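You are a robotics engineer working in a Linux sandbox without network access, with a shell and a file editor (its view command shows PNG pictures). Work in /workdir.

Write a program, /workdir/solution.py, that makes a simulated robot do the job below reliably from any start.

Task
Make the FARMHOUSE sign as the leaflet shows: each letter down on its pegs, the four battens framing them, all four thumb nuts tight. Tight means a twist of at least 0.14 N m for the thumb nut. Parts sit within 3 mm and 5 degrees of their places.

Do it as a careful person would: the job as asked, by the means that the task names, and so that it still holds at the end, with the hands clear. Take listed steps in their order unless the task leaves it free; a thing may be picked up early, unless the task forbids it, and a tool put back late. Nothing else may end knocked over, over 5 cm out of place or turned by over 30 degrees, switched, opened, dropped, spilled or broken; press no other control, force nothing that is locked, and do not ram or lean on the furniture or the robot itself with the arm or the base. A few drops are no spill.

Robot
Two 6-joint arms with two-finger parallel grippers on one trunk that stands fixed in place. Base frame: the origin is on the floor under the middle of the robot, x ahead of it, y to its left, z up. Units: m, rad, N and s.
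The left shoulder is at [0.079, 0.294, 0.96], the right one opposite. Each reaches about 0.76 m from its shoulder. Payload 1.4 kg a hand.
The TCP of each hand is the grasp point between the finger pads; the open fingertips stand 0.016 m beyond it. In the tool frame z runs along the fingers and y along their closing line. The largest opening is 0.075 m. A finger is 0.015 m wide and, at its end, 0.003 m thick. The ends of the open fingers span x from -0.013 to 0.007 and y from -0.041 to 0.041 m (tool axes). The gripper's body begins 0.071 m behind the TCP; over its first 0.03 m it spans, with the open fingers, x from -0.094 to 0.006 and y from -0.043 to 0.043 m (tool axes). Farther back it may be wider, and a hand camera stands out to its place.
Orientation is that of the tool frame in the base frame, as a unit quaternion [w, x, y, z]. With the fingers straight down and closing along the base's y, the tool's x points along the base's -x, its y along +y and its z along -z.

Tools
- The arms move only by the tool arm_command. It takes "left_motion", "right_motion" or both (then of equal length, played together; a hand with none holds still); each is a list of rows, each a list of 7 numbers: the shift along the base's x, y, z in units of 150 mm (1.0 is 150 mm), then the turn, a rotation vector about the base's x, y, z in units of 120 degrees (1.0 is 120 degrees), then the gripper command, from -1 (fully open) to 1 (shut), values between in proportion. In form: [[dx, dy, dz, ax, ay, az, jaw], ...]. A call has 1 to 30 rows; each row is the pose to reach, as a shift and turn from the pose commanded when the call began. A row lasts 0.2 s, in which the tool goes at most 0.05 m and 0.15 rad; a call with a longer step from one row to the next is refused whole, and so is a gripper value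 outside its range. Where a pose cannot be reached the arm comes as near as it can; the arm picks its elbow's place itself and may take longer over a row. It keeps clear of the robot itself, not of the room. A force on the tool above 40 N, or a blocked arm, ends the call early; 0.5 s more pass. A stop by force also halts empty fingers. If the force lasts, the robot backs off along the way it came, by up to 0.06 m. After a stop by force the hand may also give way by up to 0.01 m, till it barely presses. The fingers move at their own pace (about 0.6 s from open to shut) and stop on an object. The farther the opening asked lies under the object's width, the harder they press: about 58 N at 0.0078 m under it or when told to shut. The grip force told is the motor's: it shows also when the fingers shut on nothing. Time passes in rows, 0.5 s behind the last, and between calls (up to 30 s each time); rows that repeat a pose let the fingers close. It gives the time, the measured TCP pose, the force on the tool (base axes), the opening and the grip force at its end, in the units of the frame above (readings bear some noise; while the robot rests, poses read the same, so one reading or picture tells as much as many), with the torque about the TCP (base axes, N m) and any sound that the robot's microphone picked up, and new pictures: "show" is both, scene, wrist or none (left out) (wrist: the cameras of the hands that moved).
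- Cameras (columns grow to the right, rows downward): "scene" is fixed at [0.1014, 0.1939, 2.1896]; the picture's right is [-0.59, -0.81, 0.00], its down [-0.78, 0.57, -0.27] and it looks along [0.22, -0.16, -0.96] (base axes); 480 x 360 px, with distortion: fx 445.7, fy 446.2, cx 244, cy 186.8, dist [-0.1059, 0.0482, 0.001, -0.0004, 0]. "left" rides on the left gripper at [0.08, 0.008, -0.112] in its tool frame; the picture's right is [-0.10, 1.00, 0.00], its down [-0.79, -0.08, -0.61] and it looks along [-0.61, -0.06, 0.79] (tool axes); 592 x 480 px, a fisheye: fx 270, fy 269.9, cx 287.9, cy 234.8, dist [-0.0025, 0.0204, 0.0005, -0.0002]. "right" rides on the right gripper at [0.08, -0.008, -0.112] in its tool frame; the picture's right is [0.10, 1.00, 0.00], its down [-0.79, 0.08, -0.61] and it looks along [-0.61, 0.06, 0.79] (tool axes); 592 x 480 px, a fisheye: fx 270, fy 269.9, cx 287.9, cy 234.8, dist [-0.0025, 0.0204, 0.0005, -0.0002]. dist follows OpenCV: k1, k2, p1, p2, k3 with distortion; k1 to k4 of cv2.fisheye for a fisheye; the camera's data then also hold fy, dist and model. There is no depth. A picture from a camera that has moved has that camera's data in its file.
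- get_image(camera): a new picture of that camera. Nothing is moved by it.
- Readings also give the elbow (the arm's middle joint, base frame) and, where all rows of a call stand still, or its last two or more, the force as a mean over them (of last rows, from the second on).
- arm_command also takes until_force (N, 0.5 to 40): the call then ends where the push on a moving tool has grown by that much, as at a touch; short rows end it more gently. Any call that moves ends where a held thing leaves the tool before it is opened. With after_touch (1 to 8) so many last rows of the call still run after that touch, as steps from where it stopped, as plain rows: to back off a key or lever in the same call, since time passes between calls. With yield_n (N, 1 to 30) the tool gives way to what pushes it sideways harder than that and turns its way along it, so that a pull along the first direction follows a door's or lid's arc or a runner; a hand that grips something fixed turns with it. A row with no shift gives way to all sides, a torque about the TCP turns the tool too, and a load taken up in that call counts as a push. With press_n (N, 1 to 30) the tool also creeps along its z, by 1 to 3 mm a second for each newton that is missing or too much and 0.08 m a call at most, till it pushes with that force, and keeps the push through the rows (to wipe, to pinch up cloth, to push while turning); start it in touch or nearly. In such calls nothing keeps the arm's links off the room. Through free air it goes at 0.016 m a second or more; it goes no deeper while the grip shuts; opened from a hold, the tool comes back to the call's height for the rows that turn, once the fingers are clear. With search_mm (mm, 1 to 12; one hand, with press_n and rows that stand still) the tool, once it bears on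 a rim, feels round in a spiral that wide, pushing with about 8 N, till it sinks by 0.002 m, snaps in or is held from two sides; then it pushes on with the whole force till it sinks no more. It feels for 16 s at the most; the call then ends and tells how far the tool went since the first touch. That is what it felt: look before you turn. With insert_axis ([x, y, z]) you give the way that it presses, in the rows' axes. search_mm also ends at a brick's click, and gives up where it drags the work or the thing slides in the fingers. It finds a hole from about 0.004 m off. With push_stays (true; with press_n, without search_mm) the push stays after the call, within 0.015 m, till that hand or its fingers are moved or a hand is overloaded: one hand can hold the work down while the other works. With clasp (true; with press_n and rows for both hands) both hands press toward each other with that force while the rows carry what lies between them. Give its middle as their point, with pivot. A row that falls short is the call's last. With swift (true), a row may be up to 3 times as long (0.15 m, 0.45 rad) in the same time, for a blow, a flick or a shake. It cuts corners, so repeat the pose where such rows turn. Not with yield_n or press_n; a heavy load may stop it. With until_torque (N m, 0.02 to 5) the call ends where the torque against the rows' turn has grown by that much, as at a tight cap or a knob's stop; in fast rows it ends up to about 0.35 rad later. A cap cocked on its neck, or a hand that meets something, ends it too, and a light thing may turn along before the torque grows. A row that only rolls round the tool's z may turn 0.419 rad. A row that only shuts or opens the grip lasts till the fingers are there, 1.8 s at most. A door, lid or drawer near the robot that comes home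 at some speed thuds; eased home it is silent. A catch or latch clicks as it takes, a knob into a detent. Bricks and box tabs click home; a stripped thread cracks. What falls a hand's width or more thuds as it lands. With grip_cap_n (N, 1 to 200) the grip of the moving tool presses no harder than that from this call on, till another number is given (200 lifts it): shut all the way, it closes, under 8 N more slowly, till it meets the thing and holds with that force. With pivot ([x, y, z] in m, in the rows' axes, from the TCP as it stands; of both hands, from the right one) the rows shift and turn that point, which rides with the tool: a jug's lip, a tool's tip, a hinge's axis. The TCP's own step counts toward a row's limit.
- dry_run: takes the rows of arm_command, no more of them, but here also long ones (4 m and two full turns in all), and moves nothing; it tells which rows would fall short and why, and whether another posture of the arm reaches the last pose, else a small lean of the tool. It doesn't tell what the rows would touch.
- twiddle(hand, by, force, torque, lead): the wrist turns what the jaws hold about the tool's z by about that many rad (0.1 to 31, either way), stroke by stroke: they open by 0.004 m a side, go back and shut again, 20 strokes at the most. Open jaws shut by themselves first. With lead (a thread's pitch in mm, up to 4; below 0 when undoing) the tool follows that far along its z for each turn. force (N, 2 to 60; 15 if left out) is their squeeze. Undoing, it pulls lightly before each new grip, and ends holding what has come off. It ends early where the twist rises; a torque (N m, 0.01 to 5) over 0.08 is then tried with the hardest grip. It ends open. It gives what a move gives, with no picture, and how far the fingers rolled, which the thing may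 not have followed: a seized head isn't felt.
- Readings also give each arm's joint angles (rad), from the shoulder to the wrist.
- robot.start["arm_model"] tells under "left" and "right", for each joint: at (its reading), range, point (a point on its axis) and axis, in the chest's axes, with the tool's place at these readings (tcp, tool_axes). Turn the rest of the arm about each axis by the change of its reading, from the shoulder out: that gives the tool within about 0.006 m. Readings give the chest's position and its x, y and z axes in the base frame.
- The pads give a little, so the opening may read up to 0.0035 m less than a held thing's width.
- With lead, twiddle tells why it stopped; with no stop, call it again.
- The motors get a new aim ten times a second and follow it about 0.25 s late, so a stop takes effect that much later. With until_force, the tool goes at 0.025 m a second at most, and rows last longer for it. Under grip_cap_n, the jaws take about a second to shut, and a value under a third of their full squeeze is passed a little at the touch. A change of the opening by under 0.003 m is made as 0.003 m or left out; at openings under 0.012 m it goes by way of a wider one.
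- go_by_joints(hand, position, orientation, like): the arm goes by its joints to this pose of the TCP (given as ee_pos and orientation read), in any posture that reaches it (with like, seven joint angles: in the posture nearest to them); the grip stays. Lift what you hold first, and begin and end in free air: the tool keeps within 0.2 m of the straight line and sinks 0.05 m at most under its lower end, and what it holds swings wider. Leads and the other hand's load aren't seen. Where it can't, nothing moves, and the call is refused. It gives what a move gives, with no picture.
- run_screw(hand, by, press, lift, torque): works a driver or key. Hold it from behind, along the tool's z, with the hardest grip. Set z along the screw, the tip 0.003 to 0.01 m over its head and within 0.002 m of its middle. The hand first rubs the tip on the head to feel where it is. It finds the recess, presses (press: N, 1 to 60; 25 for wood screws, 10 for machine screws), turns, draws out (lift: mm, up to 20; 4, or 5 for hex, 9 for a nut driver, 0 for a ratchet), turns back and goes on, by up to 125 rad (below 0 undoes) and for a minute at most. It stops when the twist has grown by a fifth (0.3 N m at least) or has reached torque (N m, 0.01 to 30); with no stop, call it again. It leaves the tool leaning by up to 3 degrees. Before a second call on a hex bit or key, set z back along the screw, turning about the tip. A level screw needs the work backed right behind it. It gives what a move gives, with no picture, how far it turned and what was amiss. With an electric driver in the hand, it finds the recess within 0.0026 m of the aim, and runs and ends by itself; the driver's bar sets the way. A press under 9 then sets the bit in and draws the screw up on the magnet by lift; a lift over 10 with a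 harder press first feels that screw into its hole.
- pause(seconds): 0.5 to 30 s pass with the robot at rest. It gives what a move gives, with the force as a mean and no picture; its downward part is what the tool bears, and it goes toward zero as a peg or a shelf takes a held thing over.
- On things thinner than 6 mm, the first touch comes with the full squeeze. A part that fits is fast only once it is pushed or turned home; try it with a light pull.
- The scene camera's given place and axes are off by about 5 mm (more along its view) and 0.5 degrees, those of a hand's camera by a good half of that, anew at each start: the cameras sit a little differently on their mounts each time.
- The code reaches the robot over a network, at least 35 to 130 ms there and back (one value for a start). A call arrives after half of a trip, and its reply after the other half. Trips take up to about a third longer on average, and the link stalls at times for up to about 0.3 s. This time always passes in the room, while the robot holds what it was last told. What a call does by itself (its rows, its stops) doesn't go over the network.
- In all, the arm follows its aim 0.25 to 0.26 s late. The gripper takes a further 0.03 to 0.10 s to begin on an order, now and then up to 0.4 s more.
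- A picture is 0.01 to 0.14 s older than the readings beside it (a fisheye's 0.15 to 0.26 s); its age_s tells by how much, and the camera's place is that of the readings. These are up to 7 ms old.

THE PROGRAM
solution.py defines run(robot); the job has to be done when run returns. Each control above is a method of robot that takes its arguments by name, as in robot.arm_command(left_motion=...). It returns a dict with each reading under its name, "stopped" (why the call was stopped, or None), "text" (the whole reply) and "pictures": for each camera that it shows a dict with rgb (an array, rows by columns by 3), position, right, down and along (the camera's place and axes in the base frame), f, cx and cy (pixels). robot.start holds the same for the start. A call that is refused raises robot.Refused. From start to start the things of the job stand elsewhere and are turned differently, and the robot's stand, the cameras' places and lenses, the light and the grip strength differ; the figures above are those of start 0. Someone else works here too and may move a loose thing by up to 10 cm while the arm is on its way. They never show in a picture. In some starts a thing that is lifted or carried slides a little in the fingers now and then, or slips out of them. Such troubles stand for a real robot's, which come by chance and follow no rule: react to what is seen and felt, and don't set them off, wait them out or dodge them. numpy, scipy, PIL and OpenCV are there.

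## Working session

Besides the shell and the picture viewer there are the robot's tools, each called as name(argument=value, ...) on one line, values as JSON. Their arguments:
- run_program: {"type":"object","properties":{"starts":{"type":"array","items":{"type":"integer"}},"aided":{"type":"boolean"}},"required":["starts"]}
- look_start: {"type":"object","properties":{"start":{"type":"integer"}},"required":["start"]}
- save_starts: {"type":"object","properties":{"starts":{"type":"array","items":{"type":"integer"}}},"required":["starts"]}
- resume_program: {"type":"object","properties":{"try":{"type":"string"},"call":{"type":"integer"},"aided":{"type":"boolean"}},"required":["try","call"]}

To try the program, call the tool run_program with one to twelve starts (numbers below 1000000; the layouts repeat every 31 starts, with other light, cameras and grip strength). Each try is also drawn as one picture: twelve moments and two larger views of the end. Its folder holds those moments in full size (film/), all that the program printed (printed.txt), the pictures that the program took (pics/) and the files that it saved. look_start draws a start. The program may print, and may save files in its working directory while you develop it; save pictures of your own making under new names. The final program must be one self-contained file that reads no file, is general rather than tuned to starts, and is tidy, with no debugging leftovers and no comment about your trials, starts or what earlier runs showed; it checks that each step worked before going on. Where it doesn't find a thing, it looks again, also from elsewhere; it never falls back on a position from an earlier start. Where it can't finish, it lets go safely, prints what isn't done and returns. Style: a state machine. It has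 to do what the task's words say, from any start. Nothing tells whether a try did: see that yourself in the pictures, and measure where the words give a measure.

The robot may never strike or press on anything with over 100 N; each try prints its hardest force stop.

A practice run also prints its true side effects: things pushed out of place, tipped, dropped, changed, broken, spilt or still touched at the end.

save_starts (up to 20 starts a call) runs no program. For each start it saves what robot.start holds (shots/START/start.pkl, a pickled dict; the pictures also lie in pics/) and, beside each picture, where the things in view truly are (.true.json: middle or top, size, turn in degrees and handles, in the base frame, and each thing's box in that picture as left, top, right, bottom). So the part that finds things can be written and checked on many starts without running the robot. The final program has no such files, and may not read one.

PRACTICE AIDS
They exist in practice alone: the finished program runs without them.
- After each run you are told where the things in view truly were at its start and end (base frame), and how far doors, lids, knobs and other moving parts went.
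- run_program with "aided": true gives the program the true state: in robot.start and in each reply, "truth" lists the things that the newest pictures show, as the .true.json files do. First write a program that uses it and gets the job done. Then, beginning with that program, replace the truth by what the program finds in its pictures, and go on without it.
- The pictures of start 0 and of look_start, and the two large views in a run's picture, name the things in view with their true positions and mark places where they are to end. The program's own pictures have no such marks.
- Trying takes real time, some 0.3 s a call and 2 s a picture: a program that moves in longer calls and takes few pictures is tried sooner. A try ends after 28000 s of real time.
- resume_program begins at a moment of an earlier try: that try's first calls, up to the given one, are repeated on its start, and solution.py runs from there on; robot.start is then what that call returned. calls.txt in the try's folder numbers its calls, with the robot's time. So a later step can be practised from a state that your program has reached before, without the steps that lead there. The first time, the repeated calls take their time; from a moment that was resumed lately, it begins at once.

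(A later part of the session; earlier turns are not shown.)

```bash
cd /workdir; cat src/p6*.py
```

```text
# ---------------------------------------------------------------- the table and what lies on it

BOARD_SOLID = (BOARD, shift(z=MAT_Z / 2))
PINS = [(PIN, frame(at=foot)) for foot in PEGS] + [(STUD, frame(at=foot)) for foot in STUDS]
PLACES = {LETTERS[name]: [letter_place(name)] for name in WORD}
PLACES[SHORT] = [flat(side * STUD_X * MM, 0, SHORT.height / 2, np.pi / 2) for side in (-1, 1)]
PLACES[LONG] = [shift(0, side * STUD_Y * MM, LONG.height / 2) for side in (-1, 1)]
PLACES[NUT] = [frame(at=foot + UP * (LONG.height + NUT.height / 2)) for foot in STUDS]
LEAFLET_X, LEAFLET_Y, WALL_X = 0.29, 0.2, 0.6
STEPS = ("letter", "short batten", "long batten", "nut")


def gap_to(solids, points):
    """The least distance of points from (shape, pose) solids, up to 30 mm."""
    least = 30 * MM
    low, high = points.min(0), points.max(0)
    for shape, pose in solids:
        centre = pose[:3, 3]
        if norm(centre - np.clip(centre, low, high)) < shape.radius + shape.height + least:
            least = min(least, shape.gap((points - centre) @ pose[:3, :3]).min())
    return least


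def height_above_ground(points):
    return min(points[:, 2].min() - TABLE_Z, gap_to([BOARD_SOLID, (MAT, MAT_PLACE)], points))


def on_table(shape, pose):
    """Whether a part could lie there; the pictures on the leaflet are no parts."""
    x, y, z = pose[:3, 3]
    on_leaflet = abs(x) < LEAFLET_X - 0.05 and y > (LEAFLET_Y if shape.kind == "letter" else LEAFLET_Y + 0.08)
    highest = 50 * MM if abs(x) < 0.33 and abs(y) < 0.1 else 10 * MM
    return abs(x) < 0.62 and -0.21 < y < 0.42 and TABLE_Z - 8 * MM < z < highest and not on_leaflet


class Part:
    """A part of the kit: its pose in the board's frame, if known, and the place it has been put on.

    For a nut, laid_axis is its axis as it was last let go, and rounds counts how often it has been found tight.
    """

    def __init__(self, shape):
        self.shape = shape
        self.pose, self.merit, self.place = None, 0.0, None
        self.last_seen = None
        self.failures = 0
        self.inspected, self.laid_axis, self.rounds = False, np.zeros(3), 0

    def forget(self):
        if self.pose is not None:
            self.last_seen = self.pose[:3, 3]
        self.pose, self.merit, self.place = None, 0.0, None
        self.inspected, self.laid_axis = False, np.zeros(3)

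    def covers(self, shape, pose):
        """Whether another thing at that pose would be this one, seen again."""
        offset = pose[:3, 3] - self.pose[:3, 3]
        return ((norm(offset[:2]) < 20 * MM and (abs(offset[2]) < 11 * MM or shape is self.shape))
                or self.shape.gap(apply(inverse(self.pose), pose[:3, 3])) < 5 * MM
                or shape.gap(apply(inverse(pose), self.pose[:3, 3])) < 5 * MM)


class Lost(Trouble):
    """A part is not where it should be."""

    def __init__(self, part):
        super().__init__(f"the {part.shape.name} does not show where it should be")
        part.forget()


class Table:
    """What is known of the parts."""

    def __init__(self):
        self.parts = [Part(shape) for shape, places in PLACES.items() for _ in places]

    def solids(self, but=None):
        return [(part.shape, part.pose) for part in self.parts if part.pose is not None and part is not but]

    def landmarks(self):
        return [(part.shape, part.pose) for part in self.parts if part.place is not None and part.shape is not NUT]

    def missing(self):
        return [part for part in self.parts if part.pose is None]

    def open_parts(self):
        """The parts of the first step that is not done."""
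        for kind in STEPS:
            parts = [part for part in self.parts if part.shape.kind == kind and part.place is None]
            if parts:
                return parts
        return []

    def free_places(self, shape):
        return [place for place in PLACES[shape] if not any(part.place is place for part in self.parts)]

    def note(self, shape, fit):
        """Takes in a sighting, unless a better one contradicts it."""
        rivals = [part for part in self.parts if part.pose is not None and part.covers(shape, fit.pose)]
        if not on_table(shape, fit.pose) or any(part.place is not None or part.merit >= fit.merit for part in rivals):
            return
        loose = [part for part in self.parts if part.shape is shape and part.place is None]
        own = min(loose, key=lambda part: (part not in rivals, part.merit), default=None)
        if own is not None and own.merit < fit.merit:
            for part in rivals:
                part.forget()
            own.pose, own.merit, own.inspected = fit.pose, fit.merit, False

    def search(self, view, around, reach, floor=MAT_Z):
        """Looks in a picture for the kinds of parts that are missing or doubtful."""
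        wanted = {part.shape for part in self.parts if part.place is None
                  and (part.pose is None or (part.shape.kind == "letter" and part.merit < 0.6 * part.shape.size))}
        names = [name for name in WORD if LETTERS[name] in wanted]
        found = [(LETTERS[name], fit) for name, fit in find_letters(view, names, floor, around, reach)] if names else []
        if SHORT in wanted:
            found += [(SHORT, fit) for fit in find_battens(view, SHORT, floor, around, reach + 0.05, np.arange(0, 180, 4) * DEG)]
        if LONG in wanted:
            found += [(LONG, fit) for fit in find_battens(view, LONG, floor, around, 0.35, np.arange(-21, 21.1, 1.5) * DEG)]
        if NUT in wanted:
            found += [(NUT, fit) for fit in find_nuts(view, floor, around, reach + 0.05)]
        for shape, fit in sorted(found, key=lambda pair: -pair[1].merit):
            if fit.share > 0.75:
                fit.pose = resting(shape, fit.pose, view.eye)
                self.note(shape, fit)


# ---------------------------------------------------------------- planning holds and moves

PAD = np.array([0, 0, 10 * MM])
HOVER = 35 * MM
GIVE = 4 * MM
BATTEN_LEANS = np.array([0, 6, -6, 12, -12, 18, -18, 24, -24, 30, -30, 36, -36]) * DEG
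FAR_NUT_LEANS = np.array([0, 25, -25, 35, -35, 45, -45, 55, -55]) * DEG
PITCHES = np.array([10, 0, 20, 30, 40, -12]) * DEG
SCREWING_PITCHES, NUT_YAW = np.array([10, 20]) * DEG, 125 * DEG
FETCHING_PITCHES = np.array([-33, -22, -6, 10, 24, 36, 47]) * DEG
FARTHEST_NUT, LONGEST_PULL = 0.73, 0.075
RELEASE_TILTS = np.array([0, 14, 24, 54, 100, 106, 180]) * DEG
NUT_STOPS = [(x, y) for x in (-0.372, 0.372) for y in np.arange(-0.11, 0.12, 0.055)]
NUT_STOPS += [(x, y) for x in np.arange(-0.21, 0.22, 0.07) for y in (-0.12, 0.12)]


def hand_outline():
    """Points on one finger, with the jaws shut, and on the hand's body and camera."""
    finger = []
    for z in (16, 12, 8, 4, 0, -6, -12, -20, -28, -38, -47, -56):
        thickness = np.interp(z, FINGER_BACK[::-1, 2], FINGER_BACK[::-1, 1])
        far = np.interp(z, [-56, *FINGER_PAD[:0:-1, 2]], [-71, *FINGER_PAD[:0:-1, 0]]) - 1
        finger += [(x, y, z) for x in np.linspace(far, 6.5, int((6.5 - far) / (4 if z > -10 else 8)) + 2)
                   for y in (0, thickness)]
    body = [(x, y, -60) for x in np.linspace(-94, 10, 11) for y in np.linspace(-46, 46, 9)]
    camera = [(x, y, z) for x in (68, 94) for y in (-21, 0, 21) for z in (-99, -123)]
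    return np.array(finger) * MM, np.array(body + camera) * MM


FINGER_POINTS, BODY_POINTS = hand_outline()
WRIST_POINTS = np.array([(-44, 0, -166), (-44, 0, -240)]) * MM


def over_the_wall(tool):
    """How much too near the hand or the wrist comes to the wall at the table's right end."""
    return max(apply(tool, BODY_POINTS)[:, 0].max() + 15 * MM, apply(tool, WRIST_POINTS)[:, 0].max() + 90 * MM) - WALL_X


def hand_points(opening):
    finger = FINGER_POINTS + [0, opening / 2, 0]
    return np.vstack([finger, finger * [1, -1, 1], BODY_POINTS])


def hand_gap(part, solids, points):
    """The room around a hand's points. A nut may sit deeper or shallower than planned, so the body needs more."""
    gap = gap_to(solids, points)
    return min(gap, gap_to(solids, points[-len(BODY_POINTS):]) - 6 * MM) if part.shape is NUT else gap


def reach_cost(arm, tool):
    """How awkward a pose is for an arm; infinite where it is out of reach or too near the trunk."""
    joints = arm.joints_for(tool)
    room = arm.room(joints)
    body = apply(tool, BODY_POINTS)
    ahead, aside, _ = apply(arm.calibration.board, body).T
    inward = aside * arm.outward
    near = ahead[inward > -0.25].min(initial=1)
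    if (room < 0.01 or inward.max() > 0.24 or near < 0.14 or over_the_wall(tool) > 0
            or any(np.abs(joints - other).max() < 0.12 for other in arm.refused)):
        return np.inf
    x, y, z = tool[:3, 3]
    front = np.maximum(LEAFLET_Y, (z < 0.06) * (y + 0.01 - np.maximum(np.sign(x) * (x - body[:, 0]) - 0.03, 0)))
    leaflet = (body[:, 1] - front - 0.2 * body[:, 2])[np.abs(body[:, 0]) < LEAFLET_X + 0.06 * (z < 0.06)].max(initial=0)
    stretch, fold = max(-20 * DEG - joints[2], 0), max(joints[2] - 45 * DEG, 0)
    return 8 * max(0.2 - room, 0) + stretch + 4 * stretch ** 2 + 6 * fold + 60 * (max(0.175 - near, 0) + leaflet)


def pose_cost(arm, tool):
    """The reach cost of a pose together with the way up from it."""
    cost = reach_cost(arm, tool)
    return cost if np.isinf(cost) else max(cost, reach_cost(arm, shift(z=HOVER) @ tool))


class Hold:
    """A way to hold a part: the tool in the part's frame as it comes to grip, and once it has gripped.

    A pressed hold is taken with the fingertips on the ground.
    """

    def __init__(self, coming, tool, width, cost, pressed=False):
        self.coming, self.tool, self.width, self.cost, self.pressed = coming, tool, width, cost, pressed
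        self.opening = min(width + 16 * MM, FULL_OPENING)


def tips_down(R, middle, floor, opening):
    """The tool, turned by R, with its pads around a vertical line and its fingertips just over a floor."""
    tool = frame(R, middle - R @ PAD)
    return shift(z=floor + 2 * MM - apply(tool, hand_points(opening)[:-len(BODY_POINTS)])[:, 2].min()) @ tool


def holds_on(shape, grips, lean):
    """Holds on a flat part; a batten that is taken with a lean turns square to the pads as they close."""
    for rank, (x, y, closing, width) in enumerate(grips):
        for flip in (0, 180):
            for pitch in PITCHES:
                R, low = pointing((closing - 90 + flip) * DEG, pitch), -shape.height / 2
                for rise in (0, 3 * MM) if abs(lean) < 15 * DEG else (0,):
                    height = low + rise + (9.5 + 6.5 * abs(np.sin(pitch)) - 6 * (1 - np.cos(pitch))) * MM
                    middle = np.array([x * MM, y * MM, height])
                    tool, leaning = frame(R, middle - R @ PAD), turn([lean, 0, 0]) @ R
                    coming = frame(leaning, middle + UP * 12 * MM * abs(np.sin(lean)) - leaning @ PAD)
                    if abs(lean) > 15 * DEG:
                        coming = tips_down(leaning, middle, low, (width + 16) * MM)
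                    cost = 0.2 * rank + 1.5 * abs(pitch - 8 * DEG) + 6 * abs(lean) + rise / (3 * MM)
                    yield Hold(coming, tool, width * MM, cost, abs(lean) > 15 * DEG)


def holds_on_nut(pose, pitches, lean=0.0):
    """Holds on a nut's knob; a lean lays the hand flatter, for reach. The gripped nut's y runs from pad to pad."""
    axis, centre = pose[:3, 2], pose[:3, 3]
    floor, heading = centre[2] + (NUT.rim @ pose[2, :3]).min(), np.arctan2(axis[1], axis[0])
    for yaw in heading + np.arange(0, 360, 15) * DEG:
        across = pointing(yaw)[:, 1]
        skew = axis @ across
        if abs(skew) < 0.6:
            square = unit(axis - skew * across)
            gripped = frame(np.c_[np.cross(across, square), across, square], centre)
            for pitch in pitches:
                R = turn(lean * np.cross(across, UP)) @ pointing(yaw, pitch)
                middle = centre + axis * 1.5 * MM + pointing(yaw, pitch)[:, 2] * 3 * MM
                middle -= (skew * 1.5 * MM + np.tan(lean) * 6 * MM) * across
                coming, closed = (tips_down(R, middle, floor, NUT.WIDTH + spare) for spare in (16 * MM, 0))
                cost = abs(pitch - SCREWING_PITCHES[0]) + 6 * abs(skew) + 3 * abs(lean)
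                cost += 8 * max(pitch - 45 * DEG, -25 * DEG - pitch, 0)
                yield Hold(inverse(pose) @ coming, inverse(gripped) @ shift(z=-2 * MM) @ closed, NUT.WIDTH, cost, True)


class Plan:
    """Which arms take a part by which holds, and where to; place is None for a stop on the way."""

    def __init__(self, part, holds, goal, place, cost):
        self.part, self.holds, self.goal, self.place, self.cost = part, holds, goal, place, cost


class Planner:
    def __init__(self, table, arms):
        self.table, self.arms = table, arms
        self.tried = []

    def obstacles(self, part, pose):
        return self.table.solids(but=part) + PINS + ([BOARD_SOLID] if pose[2, 3] < 5 * MM else [])

    def pick_cost(self, arm, part, pose, hold):
        """The cost of taking a part with a hold; sets the hold's opening to what leaves most room."""
        tool = pose @ hold.coming
        cost = pose_cost(arm, tool)
        if np.isinf(cost):
            return cost
        solids, best = self.obstacles(part, pose) + [(part.shape, pose)], -1
        for spare in (16,) if hold.pressed else (16, 11, 7):
            opening = min(hold.width + spare * MM, FULL_OPENING)
            points = apply(tool, hand_points(opening))
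            gap = hand_gap(part, solids, points) if height_above_ground(points) > 1.5 * MM else -1
            if gap > best:
                best, hold.opening = gap, opening
            if best > 5 * MM:
                break
        tried = sum(side == arm.side and norm(six(inverse(other) @ tool) * [1, 1, 1, 0.1, 0.1, 0.1]) < 0.02
                    for side, other in self.tried)
        return cost + hold.cost + 2 * tried + max(6 - best / MM, 0) ** 2 / 6 if best > 1 * MM else np.inf

    def put_cost(self, arm, part, goal, tool_in_part, width, give=0.0):
        """The cost of putting a held part down; give is how far the fingertips may reach below the ground."""
        tool = shift(z=GIVE * (part.shape is NUT and goal[2, 3] > LONG.height)) @ goal @ tool_in_part
        points = apply(tool, hand_points(width + 5 * MM))
        if points[-len(BODY_POINTS):, 2].min() < MAT_Z + 6 * MM:
            return np.inf
        cost = pose_cost(arm, tool)
        if np.isinf(cost):
            return cost
        gap = hand_gap(part, self.obstacles(part, goal), points)
        if gap < 0.5 * MM or height_above_ground(points + UP * give) < 0.5 * MM:
            return np.inf
        return cost + max(4 - gap / MM, 0) ** 2 / 6

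    def picks(self, part, pose, pitches=SCREWING_PITCHES):
        """For each team of arms, the holds that each of them can get, cheapest first."""
        shape = part.shape
        for team in [self.arms] if shape is LONG else [[arm] for arm in self.arms]:
            far = pitches is FETCHING_PITCHES and part.failures > 3 and 0.65 < norm(team[0].offset(pose[:3, 3])) < 0.78
            for lean in BATTEN_LEANS if isinstance(shape, Batten) else FAR_NUT_LEANS if far else [0]:
                options = {}
                for arm in team:
                    holds = (holds_on_nut(pose, pitches[-2:] if far else pitches, lean) if shape is NUT
                             else self.holds(arm, shape, pose, lean))
                    costs = [(self.pick_cost(arm, part, pose, hold), hold) for hold in holds]
                    options[arm] = sorted((pair for pair in costs if np.isfinite(pair[0])), key=lambda pair: pair[0])
                if all(options.values()):
                    yield options
                    if max(own[0][0] for own in options.values()) < 0.6:
                        break

    @staticmethod
    def holds(arm, shape, pose, lean):
        """The holds on a flat part; on a long batten, those at the arm's own end that look outward."""
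        if shape is not LONG:
            return holds_on(shape, shape.grips, lean)
        grips = [grip for grip in shape.grips if grip[0] * pose[0, 0] * arm.outward > 0]
        return [hold for hold in holds_on(shape, grips, lean) if hold.tool[0, 0] * hold.tool[0, 3] > 0]

    def best(self, part, picks, goals):
        """The cheapest plan that takes a part to one of the (goal, place) pairs, or None."""
        best = None
        for options in picks:
            for goal, place in goals:
                holds, total = {}, 0.0
                for arm, own in options.items():
                    least = np.inf
                    for cost, hold in own:
                        if cost < least:
                            cost += self.put_cost(arm, part, goal, hold.tool, hold.width, GIVE * hold.pressed)
                            if cost < least:
                                least, holds[arm] = cost, hold
                    total += least / len(options)
                if np.isfinite(total) and (best is None or total < best.cost):
                    best = Plan(part, holds, goal, place, total)
        return best

    def goals(self, shape):
        if shape is NUT:
            turns = (NUT_YAW,)
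        else:
            turns = (0, np.pi) if shape.symmetric else (0,)
        return [(place @ flat(0, 0, 0, yaw), place) for place in self.table.free_places(shape) for yaw in turns]

    def direct(self, part, pose):
        if part.shape is NUT and tilt_of(pose) > 20 * DEG:
            return None
        return self.best(part, list(self.picks(part, pose)), self.goals(part.shape))

    def stops(self, part):
        """Free poses on the mat for a part, those nearest to where it belongs first."""
        shape = part.shape
        spots = [(x, -0.118) for x in np.arange(-0.36, 0.361, 0.02)]
        spots += [(side * 0.365, y) for side in (-1, 1) for y in np.arange(-0.1, 0.11, 0.025)]
        homes = np.array([place[:2, 3] for place in self.table.free_places(shape)] or [part.pose[:2, 3]])
        spots.sort(key=lambda spot: norm(homes - spot, axis=1).min() + 0.3 * norm(part.pose[:2, 3] - spot))
        solids = self.table.solids(but=part) + [BOARD_SOLID]
        rim = shape.rim * [1, 1, 0]
        for x, y in spots:
            poses = [flat(x, y, MAT_Z + shape.height / 2, yaw) for yaw in np.arange(0, 360, 30) * DEG]
            poses = [pose for pose in poses if gap_to(solids, apply(pose, rim)) > 13 * MM
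                     and (np.abs(apply(inverse(MAT_PLACE) @ pose, rim)[:, :2]) < MAT.outline.max(0) + 4 * MM).all()]
            if poses:
                yield poses

    def by_way_of_a_stop(self, part):
        """A plan that first lays a part down where it can be taken better, or None."""
        picks, best = list(self.picks(part, part.pose)), None
        if not picks:
            return None
        for count, poses in enumerate(self.stops(part)):
            for pose in poses:
                first = self.best(part, picks, [(pose, None)])
                second = first and (best is None or first.cost < best.cost) and self.direct(part, pose)
                if second and (best is None or first.cost + second.cost < best.cost):
                    first.cost += second.cost
                    best = first
            if best and count >= 1:
                break
        return best

    def onward_cost(self, part, spot, upright):
        """How well a nut could go on from a stop: to a stud if it stands upright, else by another turn."""
        pose = lying(NUT, np.eye(3), np.r_[spot, 0])
        if gap_to(self.table.solids(but=part), pose[None, :3, 3]) < 29 * MM:
            return np.inf
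        if not upright:
            return 15 * min(abs(norm(arm.offset(pose[:3, 3])) - 0.38) for arm in self.arms) + 2 * (abs(spot[0]) < 0.3)
        onward = self.direct(part, pose)
        homes = [norm(place[:2, 3] - spot) for place in self.table.free_places(NUT)]
        return onward.cost if onward else 5 + 10 * min(homes, default=0)

    def nut_stop(self, part):
        """A plan that lays a nut on a stop, as nearly upright as one move can turn it, or None."""
        picks = []
        for options in self.picks(part, part.pose, FETCHING_PITCHES):
            (arm, own), = options.items()
            by_angle = {round(np.arctan2(*hold.tool[[0, 2], 2]) / (5 * DEG)): (cost, hold) for cost, hold in own[::-1]}
            picks.append({arm: sorted(by_angle.values(), key=lambda pair: pair[0])})
        picks = sorted(picks, key=lambda options: min(own[0][0] for own in options.values()))[:2]
        best, onward = None, {}
        for tilt in RELEASE_TILTS[RELEASE_TILTS < tilt_of(part.pose) + 20 * DEG]:
            upright = tilt < 30 * DEG
            turns = [turn(UP * yaw) @ turn([0, way * tilt, 0]) for yaw in np.arange(0, 360, 30) * DEG for way in (1, -1)]
            for spot in NUT_STOPS:
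                plan = self.best(part, picks, [(lying(NUT, R, np.r_[spot, 0]), None) for R in turns])
                if plan and (not best or plan.cost + 3 * tilt < best.cost):
                    if (spot, upright) not in onward:
                        onward[spot, upright] = self.onward_cost(part, spot, upright)
                    plan.cost += 3 * tilt + 4 * (not upright) + onward[spot, upright]
                    best = plan if plan.cost < (best.cost if best else np.inf) else best
        return best

    def plan(self, part):
        direct = self.direct(part, part.pose)
        if direct and (direct.cost < 3 or part.shape is LONG):
            return direct
        other = self.nut_stop(part) if part.shape is NUT else self.by_way_of_a_stop(part)
        return other if other and (not direct or other.cost + 1.5 < direct.cost) else direct

    def fetch_cost(self, part, spot):
        """The cost of the best hold on a nut that would stand at a spot."""
        if min(norm(arm.offset(spot)) for arm in self.arms) > FARTHEST_NUT:
            return np.inf
        picks = self.picks(part, lying(NUT, np.eye(3), spot), FETCHING_PITCHES)
        return min((own[0][0] for options in picks for own in options.values()), default=np.inf)

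    def pull(self, part):
        """For a nut out of reach: an arm, its tool with a finger hooked over the nut, and a way nearer; else None."""
        top = part.pose[:3, 3] + UP * NUT.height / 2
        if top[1] < MAT_EDGE or np.isfinite(self.fetch_cost(part, top)):
            return None
        arm = min(self.arms, key=lambda arm: norm(arm.offset(top)))
        away = unit(arm.offset(top))
        ways = [np.array([x, y, 0]) for x in np.arange(-0.12, 0.121, 0.03)
                for y in {max(back, MAT_EDGE + 20 * MM - top[1]) for back in (-0.03, -0.06, -0.09)}]

        def cost_of(way):
            ends = [min(self.fetch_cost(part, top + way + (aside, 4 * MM, 0)), 9) for aside in (-12 * MM, 12 * MM)]
            return np.mean(ends) + 20 * norm(way) + 20 * way @ away

        way = min((way for way in ways if norm(way) > 10 * MM), key=cost_of)
        if way @ away > -10 * MM and cost_of(way) >= 9:
            return None
        way = way * min(LONGEST_PULL / norm(way), 1)
        best, least = None, np.inf
        for yaw in np.arctan2(away[1], away[0]) + np.arange(-45, 46, 15) * DEG:
            for pitch in np.arange(42, 67, 3) * DEG:
                for roll in np.array([-90, -75, 75, 90]) * DEG:
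                    R = pointing(yaw, pitch) @ turn(UP * roll)
                    tool = frame(R, top + unit(R[:, 2] * [1, 1, 0]) * 17 * MM - R[:, 2] * 16 * MM)
                    stroke = [shift(*(share * way - UP * 3 * MM)) @ tool for share in (0, 1)]
                    cost = max(pose_cost(arm, pose) for pose in stroke) + 6 * pitch + abs(np.cos(roll))
                    cost += 3 * norm(unit(R[:, 2] * [1, 1, 0]) + unit(way))
                    if cost < least:
                        points = np.vstack([apply(pose, hand_points(0)) for pose in stroke])
                        if min(height_above_ground(points), gap_to(self.obstacles(part, part.pose), points)) > 3 * MM:
                            best, least = (arm, tool, way), cost
        return best

    @staticmethod
    def swing(arm, place, grasp, height, until=None):
        """True joint angles that turn a hand about a stud, from as far clockwise as it gets to the other end."""
        def tool(yaw):
            turned = place @ flat(0, 0, 0, yaw) @ grasp
            return shift(z=height - turned[2, 3]) @ turned

        def reached(yaw):
            return arm.room(arm.joints_for(tool(yaw))) > 0.17 and np.isfinite(reach_cost(arm, tool(yaw)))

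        ends = [NUT_YAW, NUT_YAW]
        for end, step in ((0, -4 * DEG), (1, 4 * DEG)):
            while reached(ends[end] + step):
                ends[end] += step
        low, high = ends[0], ends[1] if until is None else until
        return [arm.joints_for(tool(yaw)) for yaw in np.linspace(low, high, int((high - low) / 0.38) + 2)]

    def stroke(self, arm, place):
        """The swing of a hand that turns a nut on its stud; the farther that is, the more the fingers are pitched."""
        pitch = np.interp(norm(arm.offset(place[:3, 3])), (0.45, 0.53), (10 * DEG, 26 * DEG))
        return self.swing(arm, place, frame(pointing(0, pitch)) @ frame(at=-PAD), LONG.height + 20 * MM)

    def side_view(self, part, sights):
        """An arm and a pose from which a nut shows from the side, unlike the earlier sights; or None."""
        pose, best, least = lying(NUT, np.eye(3), part.pose[:3, 3]), None, np.inf
        for hold in holds_on_nut(pose, FETCHING_PITCHES):
            tool = shift(z=HOVER) @ pose @ hold.coming
            sight = unit(apply(tool, nominal_mount("left")[:3, 3]) - pose[:3, 3])
            apart = min([norm(sight - other) for other in sights] + [1.0])
            cost = 6 * (1 - apart) + (2 if sights else 6) * abs(np.arccos(sight[2]) - 62 * DEG)
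            if cost < least and gap_to(self.table.solids() + PINS, apply(tool, hand_points(hold.opening))) > 8 * MM:
                for arm in self.arms:
                    if cost + reach_cost(arm, tool) < least:
                        best, least = (arm, tool), cost + reach_cost(arm, tool)
        return best

    @staticmethod
    def viewpoint(arm, spot, distance, yaw=None):
        """A pose from which the arm's camera sees a spot well, or None."""
        sight = np.array([-np.sin(20 * DEG), 0, np.cos(20 * DEG)])
        best, least = None, np.inf
        for own in np.arange(0, 360, 30) * DEG:
            for pitch in np.array([-25, -10, 5, 20, 35]) * DEG:
                R = pointing(own, pitch)
                for stretch in (1, 1.25, 1.55):
                    tool = frame(R, spot - R @ (stretch * distance * sight + nominal_mount(arm.side)[:3, 3]))
                    cost = abs(pitch + 10 * DEG) + 2 * (stretch - 1)
                    cost += 0.3 * abs(arm.joints_for(tool)[5]) if yaw is None else abs(wrap(own - yaw))
                    if cost < least and apply(tool, hand_points(FULL_OPENING))[:, 2].min() > 55 * MM:
                        cost += reach_cost(arm, tool)
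                        if cost < least:
                            best, least = tool, cost
        return best
```

```bash
cd /workdir; cat src/p7*.py
```

```text
# ---------------------------------------------------------------- looking and moving over the table

IN_HAND = np.array([3 * MM, 3 * MM, 3 * MM, 0.1, 0.1, 0.1])
ON_STUDS = np.array([1.5 * MM, 1.5 * MM, 1.5 * MM, 0.004, 0.004, 0.004])
NUT_IN_HAND = np.array([3 * MM, 0.5 * MM, 0.1 * MM, 0.002, 0.002, 0.002])
SURVEY = [(0.1, -0.125), (0.28, -0.125), (0.41, -0.06), (0.41, 0.08), (0.36, 0.22), (0.17, 0.15), (0.2, 0.28),
          (0.5, 0.18), (0.5, -0.1), (0.0, 0.0), (0.2, 0.0)]


class Cell:
    """The robot at its table: pictures tied to the board, and moves that keep clear of things."""

    def __init__(self, robot):
        self.body = Body(robot)
        self.calibration = self.body.calibration
        self.arms = list(self.body.arms.values())
        self.table = Table()
        self.planner = Planner(self.table, self.arms)
        self.parked = set()
        self.load, self.held = None, {}

    def see(self, arm, learn=True):
        """A picture, with its tool's pose fitted to the board where that is in sight."""
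        view = self.body.look(arm)
        doubt = self.calibration.doubt(arm.side, arm.q, arm.way)
        if np.trace(doubt[3:, 3:]) > 0.03 ** 2:
            view.tool = self.calibration.board @ arm.tool
            board = find_board(view, self.calibration.state[2])
            view.tool = arm.tool if board is None else inverse(board) @ view.tool
            doubt = doubt if board is None else 100 * MODEL_DOUBT
        fit = self.tie(arm, view, doubt)
        if not view.tied and arm.gains is not None and (np.abs(view.tool[:3, 3]) < (0.33, 0.09, 0.1)).all():
            fit = self.find_pushed_board(arm, view)
        if view.tied:
            view.tool = fit.pose
            if learn:
                self.calibration.update(arm.side, arm.q, arm.way, fit.pose, fit.information)
            if arm.gains is None:
                arm.gains = colour_gains(view)
        view.to_arm = inverse(view.tool) @ arm.tool
        return view

    def tie(self, arm, view, doubt, reaches=(8, 5, 3, 2, 2)):
        if arm in self.held:
            self.load.pose = view.tool @ self.held[arm]
        fit = fit_board(view, 4 * doubt, reaches, self.table.solids(), self.table.landmarks())
        view.tied = fit.share > 0.6 and fit.count > 80
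        return fit

    def find_pushed_board(self, arm, view):
        """Fits a board that has been pushed aside, from guesses ever farther out; loose parts have stayed behind."""
        calibration, before = self.calibration, self.calibration.board
        covariance = calibration.covariance.copy()
        calibration.loosen_board(7 * MM)
        doubt = calibration.doubt(arm.side, arm.q, arm.way)
        for count in range(450):
            yaw = (count % 3 - 1) * 0.3 * DEG * np.sqrt(count)
            view.tool = frame(turn(UP * yaw) @ arm.tool[:3, :3], arm.tool[:3, 3] + 3.5 * MM * spiral(count))
            fit = self.tie(arm, view, doubt, (8, 8, 6, 4, 3, 2, 2))
            if fit.share > 0.8 and fit.count > 150:
                calibration.loosen_board(30 * MM)
                calibration.update(arm.side, arm.q, arm.way, fit.pose, fit.information)
                for part in self.table.parts:
                    if part.pose is not None and part.place is None:
                        part.pose = inverse(calibration.board) @ before @ part.pose
                return fit
        calibration.covariance, view.tool, view.tied = covariance, arm.tool, False
        return None

    def measure(self, view, part, pose, spread=LYING):
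        """Fits a part near a pose; gives None if it is not there."""
        shape, others = part.shape, self.table.solids(but=part)
        if shape is NUT:
            return self.measure_nut(view, part, pose, others)

        def starts():
            yield pose
            yield fit_lying(view, shape, pose, others).pose
            for slide in np.array([3.5, -3.5, 7, -7, 11, -11]) * MM:
                for axis in view.tool[:3, :3].T:
                    yield shift(*(slide * axis)) @ pose

        best = Fit(pose)
        for start in starts():
            fit = view.fit(shape.close_edges, pose, spread, (6, 4, 2, 2), others, start=start)
            best = fit if fit.merit > best.merit else best
            if best.share > 0.92:
                break
        return best if best.share > 0.8 and best.count > 25 else None

    def measure_nut(self, view, part, pose, others):
        """A held nut shows little of itself: the grip tells its height, and the opening vouches where no fit does."""
        if part is not self.load:
            fit = fit_nut_nearby(view, pose, others)
            return fit if fit.share > 0.55 and fit.count > 20 else None
        farther = shift(*(NUT.NEARER * unit((pose[:3, 3] - view.eye) * [1, 1, 0])))
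        fit = view.fit(NUT.edges, inverse(farther) @ pose, NUT_IN_HAND, (8, 5, 3, 2, 2), others)
        if fit.share > 0.6 and fit.count > 8:
            fit.pose = farther @ fit.pose
            return fit
        return Fit(pose) if abs(view.opening - NUT.WIDTH) < 4 * MM else None

    def locate(self, part, arms, spread=LYING, just_seen=False):
        """Measures a part with the cameras of the hands that are at it, and gives their views."""
        views, poses = {}, {}
        for arm in arms:
            views[arm] = self.see(arm, learn=len(self.held) < 2)
            guess = views[arm].tool @ self.held[arm] if self.held else part.pose
            fit = self.measure(views[arm], part, guess, spread) or (just_seen and Fit(guess))
            if not fit:
                raise Lost(part)
            poses[arm] = fit.pose
        part.pose = fit.pose
        if len(arms) == 2:
            ends = {self.end_of(arm, pose): pose for arm, pose in poses.items()}
            a, b = (apply(ends[end], np.r_[part.shape.holes[end], 0]) for end in (0, 1))
            across = unit(np.cross(ends[0][:3, 2] + ends[1][:3, 2], b - a))
            part.pose = frame(np.c_[unit(b - a), across, np.cross(unit(b - a), across)], (a + b) / 2)
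        for arm in self.held:
            self.held[arm] = inverse(views[arm].tool) @ part.pose
        return views

    @staticmethod
    def end_of(arm, pose):
        """Which of a long batten's two holes is on this arm's side."""
        return int(pose[0, 0] * arm.outward > 0)

    def check_neighbours(self, view, part):
        """Measures the loose parts in sight near a part again, and forgets those that are gone."""
        for other in self.table.parts:
            if other is part or other.pose is None or other.place is not None or other.shape in (LONG, NUT):
                continue
            if norm(other.pose[:3, 3] - part.pose[:3, 3]) < 0.1:
                shown = view.visible_edges(other.shape.edges, other.pose, self.table.solids(but=other))
                if len(shown) > 0.7 * len(other.shape.edges(apply(inverse(other.pose), view.eye))):
                    fit = self.measure(view, other, other.pose)
                    if fit:
                        other.pose = fit.pose

    def outline(self, arm):
        """Points of the hand and of what it holds, in the tool's frame."""
        points = hand_points(arm.opening)
        if arm not in self.held:
            return points
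        return np.vstack([points, apply(self.held[arm], self.load.shape.rim)])

    def route(self, arm, goal):
        """True joint angles that lead up, across and down to a pose."""
        points, solids = self.outline(arm), self.table.solids(but=self.load) + PINS
        for height in (28 * MM, 42 * MM, 60 * MM) if arm in self.held else (60 * MM,):
            def raised(tool):
                rise = max(height - apply(tool, points)[:, 2].min(), 0)
                return arm.within_reach(shift(-max(over_the_wall(tool), 0), 0, rise) @ tool)

            start, end = arm.joints_for(raised(arm.tool)), arm.joints_for(raised(goal))
            tools = [raised(arm.tool_at(joints)) for joints in np.linspace(start, end, 40)]
            if min(gap_to(solids, apply(tool, points)) for tool in tools) > 10 * MM:
                break
        steps = np.array([six(inverse(A) @ B) for A, B in zip(tools, tools[1:])])
        rows = np.r_[0, np.cumsum(np.maximum(norm(steps[:, :3], axis=1) / 0.038, norm(steps[:, 3:], axis=1) / 0.118))]
        picks = np.interp(np.linspace(0, rows[-1], int(rows[-1]) + 2), rows, np.arange(40))
        across = [arm.joints_for(between(tools[min(int(i), 38)], tools[min(int(i), 38) + 1], i - min(int(i), 38)))
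                  for i in picks]
        return arm.line(arm.tool, tools[0], 0.025) + across + across[-1:] + arm.line(tools[-1], arm.within_reach(goal), 0.025)

    def travel(self, goals):
        """Takes arms to their poses, after the arm that has none has made way."""
        for arm in self.arms:
            if arm not in goals:
                self.park(arm)
        self.parked -= set(goals)
        self.body.follow({arm: self.route(arm, goal) for arm, goal in goals.items()})

    def park(self, arm):
        if arm not in self.parked:
            rest = inverse(self.calibration.board) @ frame(pointing(0), (0.33, -0.41 * arm.outward, 0.94))
            self.body.follow({arm: self.route(arm, rest)})
            self.parked.add(arm)

    def look_at(self, arm, spot, distance, yaw=None):
        tool = self.planner.viewpoint(arm, np.asarray(spot), distance, yaw)
        if tool is None:
            return None
        self.travel({arm: tool})
        return self.see(arm)
```

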